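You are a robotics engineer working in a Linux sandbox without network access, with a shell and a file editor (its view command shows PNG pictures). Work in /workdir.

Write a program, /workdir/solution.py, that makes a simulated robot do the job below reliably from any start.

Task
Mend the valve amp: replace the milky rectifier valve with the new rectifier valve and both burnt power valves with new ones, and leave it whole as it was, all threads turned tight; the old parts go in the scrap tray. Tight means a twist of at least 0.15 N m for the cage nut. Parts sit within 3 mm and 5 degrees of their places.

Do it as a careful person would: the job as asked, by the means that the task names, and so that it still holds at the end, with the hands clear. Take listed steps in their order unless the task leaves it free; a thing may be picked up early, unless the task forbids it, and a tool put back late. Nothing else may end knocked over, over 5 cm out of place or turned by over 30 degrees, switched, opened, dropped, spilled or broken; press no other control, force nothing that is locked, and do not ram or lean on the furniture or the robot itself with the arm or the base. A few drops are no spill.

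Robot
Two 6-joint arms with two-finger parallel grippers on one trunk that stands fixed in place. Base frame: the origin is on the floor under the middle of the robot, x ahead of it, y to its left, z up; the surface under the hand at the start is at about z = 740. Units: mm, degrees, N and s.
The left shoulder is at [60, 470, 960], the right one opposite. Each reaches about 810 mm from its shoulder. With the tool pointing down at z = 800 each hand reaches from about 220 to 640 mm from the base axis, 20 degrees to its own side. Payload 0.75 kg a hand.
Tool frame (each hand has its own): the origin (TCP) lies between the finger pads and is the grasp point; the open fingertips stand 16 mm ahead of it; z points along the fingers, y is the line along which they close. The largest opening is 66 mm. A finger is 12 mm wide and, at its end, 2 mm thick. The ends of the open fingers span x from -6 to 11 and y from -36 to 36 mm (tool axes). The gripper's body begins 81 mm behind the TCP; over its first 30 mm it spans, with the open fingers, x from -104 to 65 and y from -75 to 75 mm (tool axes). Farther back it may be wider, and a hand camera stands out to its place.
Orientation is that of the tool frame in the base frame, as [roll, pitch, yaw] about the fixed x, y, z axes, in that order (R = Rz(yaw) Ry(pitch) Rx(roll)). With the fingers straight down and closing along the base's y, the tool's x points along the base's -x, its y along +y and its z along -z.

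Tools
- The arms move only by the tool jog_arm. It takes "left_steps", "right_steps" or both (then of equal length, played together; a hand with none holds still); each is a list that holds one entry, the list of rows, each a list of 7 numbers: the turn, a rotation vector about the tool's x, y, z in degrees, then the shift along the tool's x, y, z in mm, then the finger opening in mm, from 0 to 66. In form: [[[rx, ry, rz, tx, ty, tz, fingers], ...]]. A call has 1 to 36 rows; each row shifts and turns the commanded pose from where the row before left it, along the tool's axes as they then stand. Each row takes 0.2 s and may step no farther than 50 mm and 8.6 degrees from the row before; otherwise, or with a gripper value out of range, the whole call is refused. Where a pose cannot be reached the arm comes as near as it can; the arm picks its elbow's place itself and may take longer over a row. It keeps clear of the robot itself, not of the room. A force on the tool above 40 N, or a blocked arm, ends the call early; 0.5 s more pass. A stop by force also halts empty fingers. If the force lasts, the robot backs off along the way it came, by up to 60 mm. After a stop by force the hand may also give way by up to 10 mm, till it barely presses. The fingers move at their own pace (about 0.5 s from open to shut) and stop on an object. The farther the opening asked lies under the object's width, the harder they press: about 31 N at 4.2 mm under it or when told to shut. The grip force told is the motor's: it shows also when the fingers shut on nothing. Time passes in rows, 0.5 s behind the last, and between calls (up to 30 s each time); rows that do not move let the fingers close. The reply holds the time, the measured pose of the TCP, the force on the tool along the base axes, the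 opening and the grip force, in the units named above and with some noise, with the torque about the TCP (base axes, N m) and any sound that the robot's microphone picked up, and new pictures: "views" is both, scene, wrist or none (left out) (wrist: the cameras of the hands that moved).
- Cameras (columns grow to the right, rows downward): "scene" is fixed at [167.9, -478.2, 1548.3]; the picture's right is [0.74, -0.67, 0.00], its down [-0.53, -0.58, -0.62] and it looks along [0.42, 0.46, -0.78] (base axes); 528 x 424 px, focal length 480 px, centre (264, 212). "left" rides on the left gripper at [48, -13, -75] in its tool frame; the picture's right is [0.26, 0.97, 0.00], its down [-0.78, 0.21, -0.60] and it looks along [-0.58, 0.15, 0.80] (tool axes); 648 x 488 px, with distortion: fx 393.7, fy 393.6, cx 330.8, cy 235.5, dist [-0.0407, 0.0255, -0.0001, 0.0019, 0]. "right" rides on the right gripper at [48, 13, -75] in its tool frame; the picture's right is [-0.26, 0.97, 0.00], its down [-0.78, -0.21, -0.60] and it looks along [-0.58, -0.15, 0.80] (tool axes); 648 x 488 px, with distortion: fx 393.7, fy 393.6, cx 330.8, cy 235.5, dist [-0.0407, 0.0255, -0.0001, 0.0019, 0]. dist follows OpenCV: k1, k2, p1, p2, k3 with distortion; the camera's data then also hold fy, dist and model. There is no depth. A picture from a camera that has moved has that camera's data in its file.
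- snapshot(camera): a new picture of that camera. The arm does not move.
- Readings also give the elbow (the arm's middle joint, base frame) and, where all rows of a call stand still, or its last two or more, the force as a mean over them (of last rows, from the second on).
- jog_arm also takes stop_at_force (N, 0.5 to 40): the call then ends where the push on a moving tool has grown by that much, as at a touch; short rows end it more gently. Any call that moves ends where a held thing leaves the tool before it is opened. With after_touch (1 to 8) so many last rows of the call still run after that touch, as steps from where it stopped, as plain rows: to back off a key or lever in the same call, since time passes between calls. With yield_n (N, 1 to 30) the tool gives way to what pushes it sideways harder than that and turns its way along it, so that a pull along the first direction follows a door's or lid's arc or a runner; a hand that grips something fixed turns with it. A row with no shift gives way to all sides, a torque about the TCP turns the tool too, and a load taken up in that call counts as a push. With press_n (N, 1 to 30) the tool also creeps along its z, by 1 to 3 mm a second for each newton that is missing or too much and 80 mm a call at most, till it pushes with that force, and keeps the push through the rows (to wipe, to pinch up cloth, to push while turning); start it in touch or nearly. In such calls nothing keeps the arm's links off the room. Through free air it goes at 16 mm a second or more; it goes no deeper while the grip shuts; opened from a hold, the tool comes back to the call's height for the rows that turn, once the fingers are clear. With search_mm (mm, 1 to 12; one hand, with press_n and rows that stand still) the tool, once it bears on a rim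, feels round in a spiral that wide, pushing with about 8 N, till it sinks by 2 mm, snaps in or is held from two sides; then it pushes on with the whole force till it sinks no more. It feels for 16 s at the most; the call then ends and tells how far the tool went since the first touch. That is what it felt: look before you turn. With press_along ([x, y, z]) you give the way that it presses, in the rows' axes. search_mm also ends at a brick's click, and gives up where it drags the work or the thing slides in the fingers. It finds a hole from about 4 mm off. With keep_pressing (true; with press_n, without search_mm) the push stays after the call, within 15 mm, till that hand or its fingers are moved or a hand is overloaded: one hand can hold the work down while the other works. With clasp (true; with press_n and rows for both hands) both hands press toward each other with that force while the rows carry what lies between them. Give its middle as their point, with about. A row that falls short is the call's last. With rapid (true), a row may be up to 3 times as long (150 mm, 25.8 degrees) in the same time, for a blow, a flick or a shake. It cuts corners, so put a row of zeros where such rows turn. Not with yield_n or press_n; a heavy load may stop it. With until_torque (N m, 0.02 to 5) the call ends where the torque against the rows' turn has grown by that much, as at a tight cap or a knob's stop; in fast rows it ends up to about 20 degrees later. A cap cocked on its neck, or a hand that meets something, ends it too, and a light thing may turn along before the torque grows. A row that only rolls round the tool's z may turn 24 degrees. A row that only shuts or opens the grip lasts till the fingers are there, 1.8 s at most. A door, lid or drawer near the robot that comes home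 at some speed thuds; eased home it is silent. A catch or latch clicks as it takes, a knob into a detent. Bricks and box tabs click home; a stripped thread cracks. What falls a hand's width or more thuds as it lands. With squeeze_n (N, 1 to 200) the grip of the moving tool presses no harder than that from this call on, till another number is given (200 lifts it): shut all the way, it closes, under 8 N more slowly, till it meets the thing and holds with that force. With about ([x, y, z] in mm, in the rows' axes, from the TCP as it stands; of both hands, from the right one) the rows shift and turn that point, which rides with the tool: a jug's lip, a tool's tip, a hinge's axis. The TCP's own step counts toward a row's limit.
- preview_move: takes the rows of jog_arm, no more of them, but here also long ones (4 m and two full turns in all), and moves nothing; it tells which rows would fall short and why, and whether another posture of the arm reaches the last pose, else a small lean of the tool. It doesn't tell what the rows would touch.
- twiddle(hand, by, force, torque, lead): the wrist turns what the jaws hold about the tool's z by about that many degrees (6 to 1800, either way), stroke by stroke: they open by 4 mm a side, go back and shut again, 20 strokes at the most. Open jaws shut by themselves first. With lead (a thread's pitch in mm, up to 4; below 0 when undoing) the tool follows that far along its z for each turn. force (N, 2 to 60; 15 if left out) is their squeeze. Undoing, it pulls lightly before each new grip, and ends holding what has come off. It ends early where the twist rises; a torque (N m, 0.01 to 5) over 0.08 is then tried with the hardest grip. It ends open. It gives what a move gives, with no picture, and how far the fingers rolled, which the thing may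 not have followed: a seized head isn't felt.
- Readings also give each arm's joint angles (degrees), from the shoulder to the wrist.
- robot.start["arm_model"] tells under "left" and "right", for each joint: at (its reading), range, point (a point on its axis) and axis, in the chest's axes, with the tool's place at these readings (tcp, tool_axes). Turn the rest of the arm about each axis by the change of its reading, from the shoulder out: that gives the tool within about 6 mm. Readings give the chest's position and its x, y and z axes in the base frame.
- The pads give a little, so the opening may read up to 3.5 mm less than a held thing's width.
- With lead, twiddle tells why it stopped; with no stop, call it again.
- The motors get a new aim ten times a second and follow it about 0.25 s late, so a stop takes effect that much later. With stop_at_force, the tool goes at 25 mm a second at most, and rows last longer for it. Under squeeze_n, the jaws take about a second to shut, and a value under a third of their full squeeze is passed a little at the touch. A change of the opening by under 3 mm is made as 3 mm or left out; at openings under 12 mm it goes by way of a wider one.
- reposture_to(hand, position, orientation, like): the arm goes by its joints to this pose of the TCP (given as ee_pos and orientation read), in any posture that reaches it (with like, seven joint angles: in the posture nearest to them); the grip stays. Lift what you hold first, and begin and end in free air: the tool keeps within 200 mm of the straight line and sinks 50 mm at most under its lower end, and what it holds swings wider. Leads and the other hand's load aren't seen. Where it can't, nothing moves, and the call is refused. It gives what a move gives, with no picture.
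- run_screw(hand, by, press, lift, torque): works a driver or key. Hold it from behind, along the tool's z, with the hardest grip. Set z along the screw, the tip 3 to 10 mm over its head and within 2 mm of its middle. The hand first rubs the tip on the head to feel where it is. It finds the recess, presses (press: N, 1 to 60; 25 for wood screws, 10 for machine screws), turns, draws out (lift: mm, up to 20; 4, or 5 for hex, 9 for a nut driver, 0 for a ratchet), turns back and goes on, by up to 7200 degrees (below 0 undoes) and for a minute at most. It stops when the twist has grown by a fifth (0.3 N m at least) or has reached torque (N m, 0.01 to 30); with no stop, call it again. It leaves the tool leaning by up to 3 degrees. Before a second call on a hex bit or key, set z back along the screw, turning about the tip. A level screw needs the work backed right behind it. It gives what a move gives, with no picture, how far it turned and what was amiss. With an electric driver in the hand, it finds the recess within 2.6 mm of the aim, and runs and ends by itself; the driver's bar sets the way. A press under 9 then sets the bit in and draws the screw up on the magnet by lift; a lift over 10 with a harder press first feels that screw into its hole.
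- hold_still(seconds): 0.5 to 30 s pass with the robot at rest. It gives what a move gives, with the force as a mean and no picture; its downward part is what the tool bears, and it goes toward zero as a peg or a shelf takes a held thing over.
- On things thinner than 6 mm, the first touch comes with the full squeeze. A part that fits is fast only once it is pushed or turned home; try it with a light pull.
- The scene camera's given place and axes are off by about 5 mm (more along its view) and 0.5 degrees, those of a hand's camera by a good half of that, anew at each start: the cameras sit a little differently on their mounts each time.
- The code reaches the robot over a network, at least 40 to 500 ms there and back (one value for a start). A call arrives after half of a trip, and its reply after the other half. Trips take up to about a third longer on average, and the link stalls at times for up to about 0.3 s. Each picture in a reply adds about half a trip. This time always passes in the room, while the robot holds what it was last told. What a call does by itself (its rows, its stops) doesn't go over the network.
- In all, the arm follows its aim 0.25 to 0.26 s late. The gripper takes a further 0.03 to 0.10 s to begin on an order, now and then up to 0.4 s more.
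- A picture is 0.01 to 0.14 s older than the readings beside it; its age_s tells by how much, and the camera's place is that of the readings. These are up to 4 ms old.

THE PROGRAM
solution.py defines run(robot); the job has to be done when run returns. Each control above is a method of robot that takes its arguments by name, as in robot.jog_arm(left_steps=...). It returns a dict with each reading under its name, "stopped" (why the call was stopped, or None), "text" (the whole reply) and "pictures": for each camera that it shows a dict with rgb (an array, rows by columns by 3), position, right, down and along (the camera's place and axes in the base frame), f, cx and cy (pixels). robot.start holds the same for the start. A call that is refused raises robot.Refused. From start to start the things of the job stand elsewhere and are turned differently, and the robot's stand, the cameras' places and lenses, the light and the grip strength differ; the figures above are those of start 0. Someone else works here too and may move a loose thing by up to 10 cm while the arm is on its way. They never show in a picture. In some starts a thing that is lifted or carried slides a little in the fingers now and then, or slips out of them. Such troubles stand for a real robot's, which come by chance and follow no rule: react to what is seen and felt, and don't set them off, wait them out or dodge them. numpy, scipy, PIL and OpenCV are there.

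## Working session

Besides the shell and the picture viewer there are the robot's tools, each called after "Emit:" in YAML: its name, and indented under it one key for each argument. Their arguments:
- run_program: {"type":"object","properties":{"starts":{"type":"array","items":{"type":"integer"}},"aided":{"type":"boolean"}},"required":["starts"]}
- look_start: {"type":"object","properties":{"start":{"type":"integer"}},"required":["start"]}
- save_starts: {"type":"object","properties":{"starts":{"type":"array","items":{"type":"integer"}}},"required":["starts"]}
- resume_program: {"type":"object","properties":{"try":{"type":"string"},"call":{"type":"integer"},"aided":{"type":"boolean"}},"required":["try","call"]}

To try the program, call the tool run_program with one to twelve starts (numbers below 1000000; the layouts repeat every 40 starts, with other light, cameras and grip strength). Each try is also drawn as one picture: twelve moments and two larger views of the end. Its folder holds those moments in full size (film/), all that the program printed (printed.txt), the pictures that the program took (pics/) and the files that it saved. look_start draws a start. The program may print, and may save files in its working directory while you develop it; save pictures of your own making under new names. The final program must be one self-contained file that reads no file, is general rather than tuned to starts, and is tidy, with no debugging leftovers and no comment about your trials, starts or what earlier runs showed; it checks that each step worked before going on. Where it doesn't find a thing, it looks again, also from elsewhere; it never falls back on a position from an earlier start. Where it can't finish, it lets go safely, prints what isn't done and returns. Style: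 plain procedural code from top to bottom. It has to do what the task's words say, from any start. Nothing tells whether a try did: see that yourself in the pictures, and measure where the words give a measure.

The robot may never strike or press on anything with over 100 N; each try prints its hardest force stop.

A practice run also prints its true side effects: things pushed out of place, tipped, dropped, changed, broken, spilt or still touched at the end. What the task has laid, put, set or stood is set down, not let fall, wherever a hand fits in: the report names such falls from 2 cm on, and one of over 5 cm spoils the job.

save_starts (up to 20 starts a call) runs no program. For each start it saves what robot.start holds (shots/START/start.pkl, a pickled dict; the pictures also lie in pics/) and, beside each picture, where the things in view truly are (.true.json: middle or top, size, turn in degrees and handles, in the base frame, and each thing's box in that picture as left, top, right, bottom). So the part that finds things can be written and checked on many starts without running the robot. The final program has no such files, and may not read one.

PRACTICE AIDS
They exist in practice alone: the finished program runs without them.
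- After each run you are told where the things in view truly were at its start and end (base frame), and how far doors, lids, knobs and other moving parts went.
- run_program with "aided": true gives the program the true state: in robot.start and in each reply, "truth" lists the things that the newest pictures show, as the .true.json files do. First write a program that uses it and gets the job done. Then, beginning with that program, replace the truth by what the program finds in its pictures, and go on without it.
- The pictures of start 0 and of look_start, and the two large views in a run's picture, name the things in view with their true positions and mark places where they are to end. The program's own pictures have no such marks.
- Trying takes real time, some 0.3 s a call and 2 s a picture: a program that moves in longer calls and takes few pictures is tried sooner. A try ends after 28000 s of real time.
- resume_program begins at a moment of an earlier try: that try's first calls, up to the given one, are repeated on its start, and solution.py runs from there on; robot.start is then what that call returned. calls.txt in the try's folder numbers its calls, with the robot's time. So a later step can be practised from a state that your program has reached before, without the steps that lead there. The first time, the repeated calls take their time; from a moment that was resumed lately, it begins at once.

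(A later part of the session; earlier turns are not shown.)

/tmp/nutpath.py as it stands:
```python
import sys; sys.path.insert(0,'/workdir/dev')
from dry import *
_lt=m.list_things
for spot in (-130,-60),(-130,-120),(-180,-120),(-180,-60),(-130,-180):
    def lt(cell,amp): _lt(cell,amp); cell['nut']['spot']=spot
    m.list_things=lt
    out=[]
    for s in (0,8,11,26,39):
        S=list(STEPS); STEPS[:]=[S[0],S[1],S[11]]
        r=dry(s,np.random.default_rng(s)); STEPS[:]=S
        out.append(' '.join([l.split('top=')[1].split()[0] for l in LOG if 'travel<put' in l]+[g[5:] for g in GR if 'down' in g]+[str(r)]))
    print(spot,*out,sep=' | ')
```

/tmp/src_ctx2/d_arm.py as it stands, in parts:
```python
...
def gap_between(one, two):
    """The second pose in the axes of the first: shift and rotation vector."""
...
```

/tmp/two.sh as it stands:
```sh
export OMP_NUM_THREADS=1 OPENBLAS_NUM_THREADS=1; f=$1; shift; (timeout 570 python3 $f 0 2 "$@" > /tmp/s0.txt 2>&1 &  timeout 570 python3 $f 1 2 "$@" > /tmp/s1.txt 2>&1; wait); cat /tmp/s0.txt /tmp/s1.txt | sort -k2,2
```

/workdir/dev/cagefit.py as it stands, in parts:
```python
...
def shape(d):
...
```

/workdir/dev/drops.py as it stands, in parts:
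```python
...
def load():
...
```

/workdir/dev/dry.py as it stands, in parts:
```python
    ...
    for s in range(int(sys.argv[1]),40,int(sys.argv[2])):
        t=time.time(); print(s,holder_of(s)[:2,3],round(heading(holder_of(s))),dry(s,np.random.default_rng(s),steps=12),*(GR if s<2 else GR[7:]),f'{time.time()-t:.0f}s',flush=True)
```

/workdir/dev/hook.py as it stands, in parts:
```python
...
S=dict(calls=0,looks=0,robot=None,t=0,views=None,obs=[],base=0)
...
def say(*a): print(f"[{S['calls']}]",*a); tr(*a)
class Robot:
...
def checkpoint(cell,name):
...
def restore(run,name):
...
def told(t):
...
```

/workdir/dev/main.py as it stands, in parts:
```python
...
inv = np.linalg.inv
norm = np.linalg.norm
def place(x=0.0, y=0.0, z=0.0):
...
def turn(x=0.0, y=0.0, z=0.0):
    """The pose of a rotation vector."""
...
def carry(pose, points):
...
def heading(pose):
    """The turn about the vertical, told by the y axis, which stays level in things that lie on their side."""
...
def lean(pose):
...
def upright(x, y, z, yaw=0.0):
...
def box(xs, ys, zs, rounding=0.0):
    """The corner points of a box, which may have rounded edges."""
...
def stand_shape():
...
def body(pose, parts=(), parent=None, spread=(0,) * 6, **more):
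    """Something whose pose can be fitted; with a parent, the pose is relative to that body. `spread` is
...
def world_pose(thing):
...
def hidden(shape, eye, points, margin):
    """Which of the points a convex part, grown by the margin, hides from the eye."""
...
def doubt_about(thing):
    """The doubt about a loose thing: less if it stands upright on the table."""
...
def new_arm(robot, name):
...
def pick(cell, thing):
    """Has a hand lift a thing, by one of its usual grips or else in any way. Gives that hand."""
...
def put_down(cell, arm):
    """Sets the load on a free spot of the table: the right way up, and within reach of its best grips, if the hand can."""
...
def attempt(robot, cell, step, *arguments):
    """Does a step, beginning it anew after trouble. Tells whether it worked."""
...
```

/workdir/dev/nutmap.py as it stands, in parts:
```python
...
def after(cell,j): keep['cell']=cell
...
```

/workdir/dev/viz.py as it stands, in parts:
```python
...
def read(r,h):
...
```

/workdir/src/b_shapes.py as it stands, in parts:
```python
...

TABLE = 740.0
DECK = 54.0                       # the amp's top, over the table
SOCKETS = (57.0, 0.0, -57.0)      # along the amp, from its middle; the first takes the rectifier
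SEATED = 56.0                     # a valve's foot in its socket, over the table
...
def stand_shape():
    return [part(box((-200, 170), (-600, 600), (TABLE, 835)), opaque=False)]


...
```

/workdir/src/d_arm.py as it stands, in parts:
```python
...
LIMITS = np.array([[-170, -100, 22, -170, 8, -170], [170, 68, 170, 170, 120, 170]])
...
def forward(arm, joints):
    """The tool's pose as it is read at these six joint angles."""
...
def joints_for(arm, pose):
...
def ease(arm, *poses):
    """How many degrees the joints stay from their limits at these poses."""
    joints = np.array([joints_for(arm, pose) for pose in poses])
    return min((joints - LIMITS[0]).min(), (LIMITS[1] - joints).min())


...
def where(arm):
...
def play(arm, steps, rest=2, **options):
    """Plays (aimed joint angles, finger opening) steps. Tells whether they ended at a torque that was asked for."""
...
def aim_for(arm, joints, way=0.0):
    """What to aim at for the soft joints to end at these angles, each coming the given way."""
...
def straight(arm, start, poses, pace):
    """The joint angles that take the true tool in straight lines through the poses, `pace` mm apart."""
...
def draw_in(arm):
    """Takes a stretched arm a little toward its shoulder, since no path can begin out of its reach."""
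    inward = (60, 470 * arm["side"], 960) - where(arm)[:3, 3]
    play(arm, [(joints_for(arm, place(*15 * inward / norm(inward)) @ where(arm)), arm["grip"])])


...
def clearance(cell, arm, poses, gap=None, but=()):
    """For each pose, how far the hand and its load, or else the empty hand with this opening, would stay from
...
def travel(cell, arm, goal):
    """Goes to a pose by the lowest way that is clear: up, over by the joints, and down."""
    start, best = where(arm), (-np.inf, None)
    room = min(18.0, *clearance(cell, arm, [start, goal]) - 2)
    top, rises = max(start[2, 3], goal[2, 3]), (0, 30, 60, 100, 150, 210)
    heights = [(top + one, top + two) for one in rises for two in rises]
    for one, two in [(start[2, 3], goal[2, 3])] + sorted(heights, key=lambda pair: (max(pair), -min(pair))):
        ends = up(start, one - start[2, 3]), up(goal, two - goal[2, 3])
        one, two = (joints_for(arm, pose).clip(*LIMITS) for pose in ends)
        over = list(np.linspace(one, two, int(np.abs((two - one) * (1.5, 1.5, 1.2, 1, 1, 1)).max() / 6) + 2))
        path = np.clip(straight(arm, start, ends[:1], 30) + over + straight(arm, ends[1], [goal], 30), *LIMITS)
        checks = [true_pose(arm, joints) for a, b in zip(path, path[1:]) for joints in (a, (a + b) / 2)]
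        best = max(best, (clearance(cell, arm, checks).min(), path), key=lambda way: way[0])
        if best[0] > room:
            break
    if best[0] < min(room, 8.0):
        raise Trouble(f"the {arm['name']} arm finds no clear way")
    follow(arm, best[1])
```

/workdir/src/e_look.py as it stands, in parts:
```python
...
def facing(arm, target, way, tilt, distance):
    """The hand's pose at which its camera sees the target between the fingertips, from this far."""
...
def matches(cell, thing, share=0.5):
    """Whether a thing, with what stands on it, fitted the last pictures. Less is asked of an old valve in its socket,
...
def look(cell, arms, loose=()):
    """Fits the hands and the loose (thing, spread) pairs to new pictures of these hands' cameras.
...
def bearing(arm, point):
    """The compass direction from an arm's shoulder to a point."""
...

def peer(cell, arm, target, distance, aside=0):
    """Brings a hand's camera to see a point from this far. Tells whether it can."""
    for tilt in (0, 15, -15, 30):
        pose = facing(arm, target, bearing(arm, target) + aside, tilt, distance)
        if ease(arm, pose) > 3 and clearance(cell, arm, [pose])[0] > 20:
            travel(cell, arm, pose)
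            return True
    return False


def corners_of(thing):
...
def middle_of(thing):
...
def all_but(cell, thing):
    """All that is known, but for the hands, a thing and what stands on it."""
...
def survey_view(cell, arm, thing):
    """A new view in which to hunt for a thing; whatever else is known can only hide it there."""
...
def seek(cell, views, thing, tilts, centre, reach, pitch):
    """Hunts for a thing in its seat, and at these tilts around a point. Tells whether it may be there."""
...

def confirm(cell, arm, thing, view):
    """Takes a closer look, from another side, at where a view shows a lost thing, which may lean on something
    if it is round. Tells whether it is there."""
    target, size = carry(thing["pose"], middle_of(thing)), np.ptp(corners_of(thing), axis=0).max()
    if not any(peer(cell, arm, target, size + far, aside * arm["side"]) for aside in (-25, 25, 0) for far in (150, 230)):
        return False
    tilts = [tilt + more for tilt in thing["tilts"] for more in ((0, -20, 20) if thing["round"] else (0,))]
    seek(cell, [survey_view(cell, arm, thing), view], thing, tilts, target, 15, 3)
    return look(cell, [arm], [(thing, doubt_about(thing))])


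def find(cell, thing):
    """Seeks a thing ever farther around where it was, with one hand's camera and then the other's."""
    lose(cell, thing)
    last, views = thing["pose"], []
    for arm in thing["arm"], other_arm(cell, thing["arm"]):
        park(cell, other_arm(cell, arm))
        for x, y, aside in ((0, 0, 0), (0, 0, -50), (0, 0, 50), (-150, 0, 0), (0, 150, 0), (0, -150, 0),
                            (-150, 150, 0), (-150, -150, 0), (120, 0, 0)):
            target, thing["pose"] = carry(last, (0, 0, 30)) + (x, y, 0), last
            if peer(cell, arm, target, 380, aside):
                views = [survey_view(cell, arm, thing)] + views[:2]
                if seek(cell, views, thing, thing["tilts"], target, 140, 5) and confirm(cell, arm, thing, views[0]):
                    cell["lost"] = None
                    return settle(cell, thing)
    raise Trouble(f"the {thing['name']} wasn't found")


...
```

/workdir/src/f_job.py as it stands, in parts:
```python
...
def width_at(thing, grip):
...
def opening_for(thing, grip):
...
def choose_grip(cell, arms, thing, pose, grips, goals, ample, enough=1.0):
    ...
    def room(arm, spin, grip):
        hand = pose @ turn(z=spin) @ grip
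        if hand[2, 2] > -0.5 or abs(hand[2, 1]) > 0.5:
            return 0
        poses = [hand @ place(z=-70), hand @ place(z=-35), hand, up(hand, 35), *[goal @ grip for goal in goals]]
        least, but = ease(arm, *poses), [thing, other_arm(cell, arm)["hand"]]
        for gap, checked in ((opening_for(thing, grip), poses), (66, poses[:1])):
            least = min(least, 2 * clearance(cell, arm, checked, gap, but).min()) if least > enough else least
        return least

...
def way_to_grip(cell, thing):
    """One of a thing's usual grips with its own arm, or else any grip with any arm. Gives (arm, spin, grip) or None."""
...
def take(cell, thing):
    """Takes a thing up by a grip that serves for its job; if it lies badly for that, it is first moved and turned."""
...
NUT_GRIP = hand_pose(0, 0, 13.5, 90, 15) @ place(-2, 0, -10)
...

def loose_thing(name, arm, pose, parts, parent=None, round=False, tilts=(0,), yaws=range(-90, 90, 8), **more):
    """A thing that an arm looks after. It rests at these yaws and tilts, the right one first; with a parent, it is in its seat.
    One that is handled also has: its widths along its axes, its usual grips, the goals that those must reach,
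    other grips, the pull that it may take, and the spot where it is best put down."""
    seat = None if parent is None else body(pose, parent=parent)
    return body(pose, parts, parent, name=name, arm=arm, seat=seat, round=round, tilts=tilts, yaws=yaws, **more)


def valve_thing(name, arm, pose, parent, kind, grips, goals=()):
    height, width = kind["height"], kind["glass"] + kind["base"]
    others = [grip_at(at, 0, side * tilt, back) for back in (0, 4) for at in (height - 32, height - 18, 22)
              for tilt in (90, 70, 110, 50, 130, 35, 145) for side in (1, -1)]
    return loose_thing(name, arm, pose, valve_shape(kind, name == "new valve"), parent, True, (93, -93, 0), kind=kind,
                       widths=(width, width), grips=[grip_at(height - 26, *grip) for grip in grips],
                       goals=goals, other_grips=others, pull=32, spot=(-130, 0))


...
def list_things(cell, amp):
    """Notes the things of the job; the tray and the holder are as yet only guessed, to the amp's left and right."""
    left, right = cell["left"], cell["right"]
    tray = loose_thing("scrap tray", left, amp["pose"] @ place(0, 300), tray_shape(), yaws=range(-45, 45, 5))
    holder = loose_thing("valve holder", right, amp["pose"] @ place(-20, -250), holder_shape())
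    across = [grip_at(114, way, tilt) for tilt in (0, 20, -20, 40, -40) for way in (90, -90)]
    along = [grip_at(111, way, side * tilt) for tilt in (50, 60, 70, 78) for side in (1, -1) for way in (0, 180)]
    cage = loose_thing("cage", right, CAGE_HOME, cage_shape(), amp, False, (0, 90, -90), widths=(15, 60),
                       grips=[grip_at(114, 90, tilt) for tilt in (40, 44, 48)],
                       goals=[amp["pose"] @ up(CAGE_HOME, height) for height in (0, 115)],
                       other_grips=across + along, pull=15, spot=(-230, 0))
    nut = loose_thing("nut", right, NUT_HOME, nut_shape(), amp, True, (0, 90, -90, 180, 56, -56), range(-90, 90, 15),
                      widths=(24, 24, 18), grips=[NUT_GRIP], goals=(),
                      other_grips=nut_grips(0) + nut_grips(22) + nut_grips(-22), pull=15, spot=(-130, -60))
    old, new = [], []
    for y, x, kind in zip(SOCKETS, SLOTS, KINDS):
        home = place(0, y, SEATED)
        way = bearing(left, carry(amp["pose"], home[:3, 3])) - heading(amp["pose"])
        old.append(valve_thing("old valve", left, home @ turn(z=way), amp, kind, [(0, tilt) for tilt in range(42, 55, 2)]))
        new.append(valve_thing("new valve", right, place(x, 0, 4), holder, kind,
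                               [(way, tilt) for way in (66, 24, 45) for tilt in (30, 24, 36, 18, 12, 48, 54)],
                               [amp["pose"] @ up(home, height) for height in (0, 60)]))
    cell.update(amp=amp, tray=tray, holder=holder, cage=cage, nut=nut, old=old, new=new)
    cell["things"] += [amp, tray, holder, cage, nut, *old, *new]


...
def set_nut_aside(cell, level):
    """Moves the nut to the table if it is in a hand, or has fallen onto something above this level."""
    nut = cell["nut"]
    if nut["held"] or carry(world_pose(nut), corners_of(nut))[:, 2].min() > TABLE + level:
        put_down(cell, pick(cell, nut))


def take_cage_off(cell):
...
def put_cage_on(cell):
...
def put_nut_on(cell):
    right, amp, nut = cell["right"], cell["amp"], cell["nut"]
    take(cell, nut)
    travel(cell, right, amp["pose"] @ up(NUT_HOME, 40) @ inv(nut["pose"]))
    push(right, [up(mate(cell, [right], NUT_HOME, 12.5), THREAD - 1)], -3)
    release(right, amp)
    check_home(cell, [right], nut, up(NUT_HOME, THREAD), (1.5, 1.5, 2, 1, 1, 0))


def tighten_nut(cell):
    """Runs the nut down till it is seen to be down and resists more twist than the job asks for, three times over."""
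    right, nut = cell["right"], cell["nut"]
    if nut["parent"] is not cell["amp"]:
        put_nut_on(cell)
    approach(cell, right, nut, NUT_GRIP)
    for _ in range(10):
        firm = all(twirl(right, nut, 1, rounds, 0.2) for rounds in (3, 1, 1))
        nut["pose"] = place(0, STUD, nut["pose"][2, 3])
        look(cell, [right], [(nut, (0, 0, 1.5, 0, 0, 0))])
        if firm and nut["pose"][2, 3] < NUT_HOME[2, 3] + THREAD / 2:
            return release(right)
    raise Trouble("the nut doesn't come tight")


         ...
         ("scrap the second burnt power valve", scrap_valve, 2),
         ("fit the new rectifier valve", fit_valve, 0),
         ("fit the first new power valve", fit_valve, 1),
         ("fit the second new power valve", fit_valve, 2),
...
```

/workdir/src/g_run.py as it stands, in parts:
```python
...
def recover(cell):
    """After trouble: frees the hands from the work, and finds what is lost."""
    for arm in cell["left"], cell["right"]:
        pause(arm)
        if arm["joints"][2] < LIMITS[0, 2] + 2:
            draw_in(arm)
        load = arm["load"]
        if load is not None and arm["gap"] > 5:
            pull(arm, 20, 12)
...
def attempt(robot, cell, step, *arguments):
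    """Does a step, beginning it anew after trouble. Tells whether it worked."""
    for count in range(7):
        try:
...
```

```bash
cd /workdir && python3 - <<'E'
import re
def sub(f,a,b):
    s=open(f).read(); assert s.count(a)==1,(f,a,s.count(a)); open(f,'w').write(s.replace(a,b))
# stand margin
sub('src/d_arm.py','''    """How many degrees the joints stay from their limits at these poses."""
    joints = np.array([joints_for(arm, pose) for pose in poses])
    return min((joints - LIMITS[0]).min(), (LIMITS[1] - joints).min())
''','''    """How many degrees the joints stay from their limits at these poses, or mm the hand from where the robot bars it."""
    joints = np.array([joints_for(arm, pose) for pose in poses])
    corners = np.concatenate([shape["points"] for shape in arm["hand"]["parts"]])
    x, _, z = np.concatenate([carry(forward(arm, aim_for(arm, each)), corners) for each in joints]).T
    return min((joints - LIMITS[0]).min(), (LIMITS[1] - joints).min(), np.maximum(x - STAND[0], z - STAND[1]).min() - 15)
''')
sub('src/b_shapes.py','''TABLE = 740.0
''','''TABLE = 740.0
STAND = (170.0, 835.0)            # the front and the top of what the arms stand on
''')
sub('src/b_shapes.py','''box((-200, 170), (-600, 600), (TABLE, 835))''','''box((-200, STAND[0]), (-600, 600), (TABLE, STAND[1]))''')
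sub('src/d_arm.py','''    """Takes a stretched arm a little toward its shoulder, since no path can begin out of its reach."""
    inward = (60, 470 * arm["side"], 960) - where(arm)[:3, 3]
    play(arm, [(joints_for(arm, place(*15 * inward / norm(inward)) @ where(arm)), arm["grip"])])
''','''    """Takes the hand a little toward the middle of its range, since no path can begin out of its reach."""
    inward = (420, 400 * arm["side"], 1050) - where(arm)[:3, 3]
    play(arm, [(joints_for(arm, place(*25 * inward / norm(inward)) @ where(arm)), arm["grip"])])
''')
sub('src/g_run.py','''        if arm["joints"][2] < LIMITS[0, 2] + 2:
''','''        if ease(arm, where(arm)) < 2:
''')
sub('src/g_run.py','range(7)','range(10)')
# straight carries
sub('src/d_arm.py','''    """Goes to a pose by the lowest way that is clear: up, over by the joints, and down."""''',
 '''    """Goes to a pose by the lowest way that is clear: up, over, and down. A hand that has to turn goes over by its joints."""''')
sub('src/d_arm.py','''        path = np.clip(straight(arm, start, ends[:1], 30) + over''','''        if norm(gap_between(*ends)[3:]) < 10 and np.abs(two - one)[3] < 45:
            over = straight(arm, ends[0], ends[1:], 30)
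        path = np.clip(straight(arm, start, ends[:1], 30) + over''')
# shut fingers
sub('src/f_job.py','''        for gap, checked in ((opening_for(thing, grip), poses), (66, poses[:1])):''',
 '''        for gap, checked in (opening_for(thing, grip), poses), (66, poses[:1]), (width_at(thing, grip), poses[2:4]):''')
sub('src/f_job.py','''spot=(-130, -60))''','''spot=(-130, -120))''')
# confirm
sub('src/e_look.py','''def peer(cell, arm, target, distance, aside=0):
    """Brings a hand's camera to see a point from this far. Tells whether it can."""
    for tilt in (0, 15, -15, 30):
        pose = facing(arm, target, bearing(arm, target) + aside, tilt, distance)
        if ease(arm, pose) > 3 and clearance(cell, arm, [pose])[0] > 20:
''','''def screened(eye, point, things):
    """Whether any of these things stands on the way from an eye to nearly a point."""
    for thing in things:
        start, end = carry(inv(world_pose(thing)), [eye, 0.1 * eye + 0.9 * point])
        if any(shape["solid"] and hidden(shape, start, end[None], 4)[0] for shape in thing["parts"]):
            return True
    return False


def peer(cell, arm, target, distance, aside=0, past=()):
    """Brings a hand's camera to see a point from this far, past these things. Tells whether it can."""
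    for tilt in (0, 15, -15, 30):
        pose = facing(arm, target, bearing(arm, target) + aside, tilt, distance)
        eye = carry(pose, arm["told_mount"][:3, 3])
        if ease(arm, pose) > 3 and clearance(cell, arm, [pose])[0] > 20 and not screened(eye, target, past):
''')
s=open('src/e_look.py').read()
a=s.index('def confirm('); b=s.index('def find(cell')
s=s[:a]+'''def confirm(cell, arm, thing, view):
    """Takes a closer look, from another side, at where a view shows a lost thing. Tells whether it is there.
    One that may lean on something has to fit very well, or else from two sides."""
    tilts = [*thing["tilts"], *[side * tilt for tilt in thing["leans"] for side in (1, -1)]]
    size, past = np.ptp(corners_of(thing), axis=0).max(), all_but(cell, thing) if thing["leans"] else ()
    views, there = [view], False
    for aside in (-25, 25, 0, -65, 65):
        target, before = carry(thing["pose"], middle_of(thing)), there
        if any(peer(cell, arm, target, size + far, aside * arm["side"], past) for far in (150, 230)):
            views = [survey_view(cell, arm, thing)] + views[:2]
            seek(cell, views, thing, tilts, target, 15, 3)
            there = look(cell, [arm], [(thing, doubt_about(thing))])
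            if before or not (there and thing["leans"]) or matches(cell, thing, 0.7):
                break
    return there


'''+s[b:]
open('src/e_look.py','w').write(s)
sub('src/f_job.py','''round=False, tilts=(0,), yaws=range(-90, 90, 8), **more):
    """A thing that an arm looks after. It rests at these yaws and tilts, the right one first; with a parent, it is in its seat.
    One that is handled also has: its widths along its axes, its usual grips, the goals that those must reach,
    other grips, the pull that it may take, and the spot where it is best put down."""
    seat = None if parent is None else body(pose, parent=parent)
    return body(pose, parts, parent, name=name, arm=arm, seat=seat, round=round, tilts=tilts, yaws=yaws, **more)''',
'''round=False, tilts=(0,), leans=(), yaws=range(-90, 90, 8), **more):
    """A thing that an arm looks after; with a parent, it is in its seat. It rests at these yaws and tilts, the right one first,
    or leans on something by these angles. One that is handled also has: its widths along its axes, its usual grips,
    the goals that those must reach, other grips, the pull that it may take, and the spot where it is best put down."""
    seat = None if parent is None else body(pose, parent=parent)
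    return body(pose, parts, parent, name=name, arm=arm, seat=seat, round=round, tilts=tilts, leans=leans, yaws=yaws, **more)''')
sub('src/f_job.py','''parent, True, (93, -93, 0), kind=kind,
                       widths=(width, width), grips''','''parent, True, (93, -93, 0), (20, 73, 113),
                       kind=kind, widths=(width, width), grips''')
sub('src/f_job.py','''(0, 90, -90, 180, 56, -56), range(-90, 90, 15),
                      widths=(24, 24, 18), grips=[NUT_GRIP], goals=(),''','''(0, 90, -90, 180, 56, -56),
                      (20, 38, 73, 107, 124, 142, 160), range(-90, 90, 15), widths=(24, 24, 18), grips=[NUT_GRIP], goals=(),''')
# wedged nut
sub('src/f_job.py','''    """Moves the nut to the table if it is in a hand, or has fallen onto something above this level."""
    nut = cell["nut"]
    if nut["held"] or carry(world_pose(nut), corners_of(nut))[:, 2].min() > TABLE + level:
''','''    """Moves the nut to the table if it is in a hand, or has fallen onto something above this level where a hand gets at it."""
    nut = cell["nut"]
    if nut["held"] or carry(world_pose(nut), corners_of(nut))[:, 2].min() > TABLE + level and way_to_grip(cell, nut):
''')
sub('src/f_job.py','''    right, amp, nut = cell["right"], cell["amp"], cell["nut"]
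    take(cell, nut)
''','''    """Sets the nut on its stud. If it has fallen to where the cage is in the way, that comes off once more."""
    right, amp, cage, nut = cell["right"], cell["amp"], cell["cage"], cell["nut"]
    if cage["parent"] is amp and not nut["held"] and way_to_grip(cell, nut) is None:
        take_cage_off(cell)
    if cage["parent"] is not amp:
        if not cage["held"]:
            set_nut_aside(cell, 8)
        put_cage_on(cell)
    take(cell, nut)
''')
sub('src/f_job.py','''         ("fit the new rectifier valve", fit_valve, 0),
''','''         ("keep the amp's top clear", set_nut_aside, 8),
         ("fit the new rectifier valve", fit_valve, 0),
''')
E
./build.sh; sed -i 's/steps=12)/steps=13)/' dev/dry.py; sed -i 's/S\[11\]/S[12]/' /tmp/nutpath.py; sed -i 's/for spot in .*/for spot in [(-130,-120)]:/' /tmp/nutpath.py; python3 /tmp/nutpath.py
```

```text
(-130, -120) | 855 861 [ 371. -169.]/0 None | 855 861 [ 371. -169.]/0 None | 916 922 [ 371. -169.]/0 None | 855 861 [ 371. -169.]/0 None | 959 965 [ 371. -169.]/0 None
```

```bash
cd /tmp && cat > /tmp/wedge.py <<'E'
import sys,glob,time; sys.path.insert(0,'/workdir/dev')
import hook, main as m; from main import *
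def tell(c): return c and (c[0]['name'],c[1],round(heading(c[2])),round(180-lean(c[2])))
for run,ck in ('067_start5','t506'),('067_start38','t128'),('067_start13','k0'),('067_start8','t456'),('067_start33','t408'):
    cell=hook.restore(run,ck); nut=cell['nut']
    if nut['pose'][2,3]==TABLE and run in('067_start5','067_start38'):
        c={'067_start5':place(545.8,-137.3,804.7)@turn(z=-70)@turn(y=89),'067_start38':place(516.8,-152.1,809.7)@turn(z=24)@turn(y=125)}[run]
        nut['pose']=c@place(z=-9)
    t=time.time(); print(run,hook.told(nut),tell(way_to_grip(cell,nut)),f'{time.time()-t:.1f}s',end=' ')
    cell['cage'].update(parent=None,pose=upright(271,-50,TABLE))
    if run!='067_start8': print('cage off:',tell(way_to_grip(cell,nut)))
    else: print()
E
python3 /tmp/wedge.py
```

```text
Traceback (most recent call last):
  File "/tmp/wedge.py", line 9, in <module>
    t=time.time(); print(run,hook.told(nut),tell(way_to_grip(cell,nut)),f'{time.time()-t:.1f}s',end=' ')
                   ~~~~~^^^^^^^^^^^^^^^^^^^^^^^^^^^^^^^^^^^^^^^^^^^^^^^^^^^^^^^^^^^^^^^^^^^^^^^^^^^^^^^^
TypeError: say() got an unexpected keyword argument 'end'
```

```bash
cd /tmp && sed -i 's/^def tell/import builtins; print=builtins.print\ndef tell/' /tmp/wedge.py && python3 /tmp/wedge.py
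```

```text
067_start5 [ 545.8 -137.3  804.7] -70/89 None 1.5s cage off: None
067_start38 [ 516.8 -152.1  809.7] 24/125 None 1.5s cage off: ('right', 15, 0, 138)
067_start13 [ 477.2 -252.6  768.2] -68/90 None 2.5s cage off: None
067_start8 [315.  -97.1 752. ] 122/90 ('right', 0, 0, 138) 0.1s 
067_start33 [ 529.1 -152.7  804.6] -58/179 ('right', -165, 21, 160) 4.1s cage off: ('right', 75, 0, 138)
```

```bash
cd /workdir && (time sh /tmp/two.sh dev/dry.py) 2>&1 | cut -c1-150 | sort -n | awk '{print}' | cut -c1-48 | paste - - -
```

```text
	0 [ 484. -302.] 13 None r.nut 90/15:26/8 down@[ 	real	3m13.987s
sys	0m0.958s	user	6m23.043s	1 [ 462. -297.] -2 None r.nut 90/15:30/8 down@[ 
2 [ 466. -304.] 5 None r.new 66/30:21/8 r.new 66	3 [ 445. -279.] 11 None r.new 66/30:20/8 r.new 6	4 [ 438. -305.] 2 None r.new 66/30:21/8 r.new 66
5 [ 515. -292.] 8 None r.new 66/30:16/8 r.new 66	6 [ 458. -283.] 5 None r.new 66/30:24/8 r.new 66	7 [ 474. -297.] -2 None r.new 66/30:19/8 r.new 6
8 [ 545. -307.] -6 None r.new 66/30:21/8 r.new 6	9 [ 450. -285.] -10 None r.new 66/30:16/8 r.new 	10 [ 490. -285.] 21 None r.new 66/30:17/8 r.new 
11 [ 424. -280.] -10 None r.new 66/30:20/8 r.new	12 [ 465. -268.] -15 None r.new 66/30:17/8 r.new	13 [ 509. -263.] 3 None r.new 66/30:19/8 r.new 6
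14 [ 507. -277.] 4 None r.new 66/30:21/8 r.new 6	15 [ 536. -294.] 8 None r.new 66/30:24/8 r.new 6	16 [ 532. -264.] -7 None r.new 66/30:22/8 r.new 
17 [ 506. -275.] -17 None r.new 66/30:19/8 r.new	18 [ 455. -292.] 15 None r.new 66/30:22/8 r.new 	19 [ 516. -309.] 1 None r.new 66/30:19/8 r.new 6
20 [ 455. -275.] -5 None r.new 66/30:19/8 r.new 	21 [ 545. -307.] -6 None r.new 66/30:25/8 r.new 	22 [ 499. -316.] -3 None r.new 66/30:18/8 r.new 
23 [ 460. -318.] 2 None r.new 66/30:18/8 r.new 6	24 [ 547. -273.] 15 None r.new 66/30:18/8 r.new 	25 [ 481. -299.] 14 None r.new 66/30:24/8 r.new 
26 [ 417. -295.] -2 None r.new 66/30:19/8 r.new 	27 [ 434. -283.] 19 None r.new 66/30:14/8 r.new 	28 [ 538. -285.] -22 None r.new 66/30:17/8 r.new
29 [ 488. -275.] 15 None r.new 66/30:16/8 r.new 	30 [ 545. -307.] -6 None r.new 66/30:22/8 r.new 	31 [ 469. -316.] 3 None r.new 66/30:18/8 r.new 6
32 [ 530. -270.] 12 None r.new 66/30:20/8 r.new 	33 [ 446. -299.] 4 None r.new 66/30:18/8 r.new 6	34 [ 502. -273.] 8 None r.new 66/30:18/8 r.new 6
35 [ 443. -298.] 19 None r.new 66/30:16/8 r.new 	36 [ 483. -263.] 12 None r.new 66/30:17/8 r.new 	37 [ 523. -267.] 12 None r.new 66/30:16/8 r.new 
38 [ 555. -296.] -10 None r.new 66/30:14/8 r.new	39 [ 474. -255.] -1 None r.new 66/30:22/8 r.new 	
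```

```bash
cd /workdir && cat > dev/sol_drops.py <<'E'
import sys; sys.path.insert(0,'/workdir/dev')
import hook, pickle, os, numpy as np
import main as m
def run(robot):
    K=pickle.load(open('/workdir/dev/startkeys.pkl','rb')); here=np.r_[robot.start['right_ee_pos'],robot.start['left_ee_pos']]
    number=min(K,key=lambda k:np.linalg.norm(K[k]-here))
    dice=np.random.default_rng(int.from_bytes(os.urandom(4),'little'))
    robot=hook.Robot(robot)
    left, right = m.new_arm(robot, "left"), m.new_arm(robot, "right")
    cell = dict(left=left, right=right, lost=None, things=[left["hand"], right["hand"], m.body(np.eye(4), m.stand_shape())])
    def aside(cell): m.put_down(cell, m.pick(cell, cell['nut']))
    if not m.attempt(robot,cell,m.survey): return
    if number%2:
        dist=lambda: float(dice.uniform(0,45) if dice.random()<0.35 else dice.uniform(45,200))
        steps=[m.take_nut_off]+[m.put_nut_on,aside]*3+[m.put_nut_on]
    else:
        dist=lambda: float(dice.uniform(0,480))
        if not m.attempt(robot,cell,m.take_nut_off): return
        steps=[m.take_cage_off,m.put_cage_on]*4
    for k,step in enumerate(steps):
        hook.S['drop']=d=dist()
        hook.say('STEP',step.__name__,d and round(d))
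        if not m.attempt(robot,cell,step): hook.say('NOT DONE'); break
        hook.checkpoint(cell,f'k{k}')
        if hook.S['t']>1100: break
    hook.S['drop']=None
    for arm in left,right: m.attempt(robot,cell,m.withdraw,arm)
E
python3 -c "
import pickle; print(sorted(pickle.load(open('/workdir/dev/startkeys.pkl','rb'))))"; cp dev/sol_drops.py solution.py
```

```text
[0, 1, 2, 3, 4, 5, 6, 7, 8, 9, 10, 11, 12, 13, 14, 15, 16, 17, 18, 19, 20, 21, 22, 23, 24, 25, 26, 27, 28, 29, 30, 31, 32, 33, 34, 35, 36, 37, 38, 39]
```

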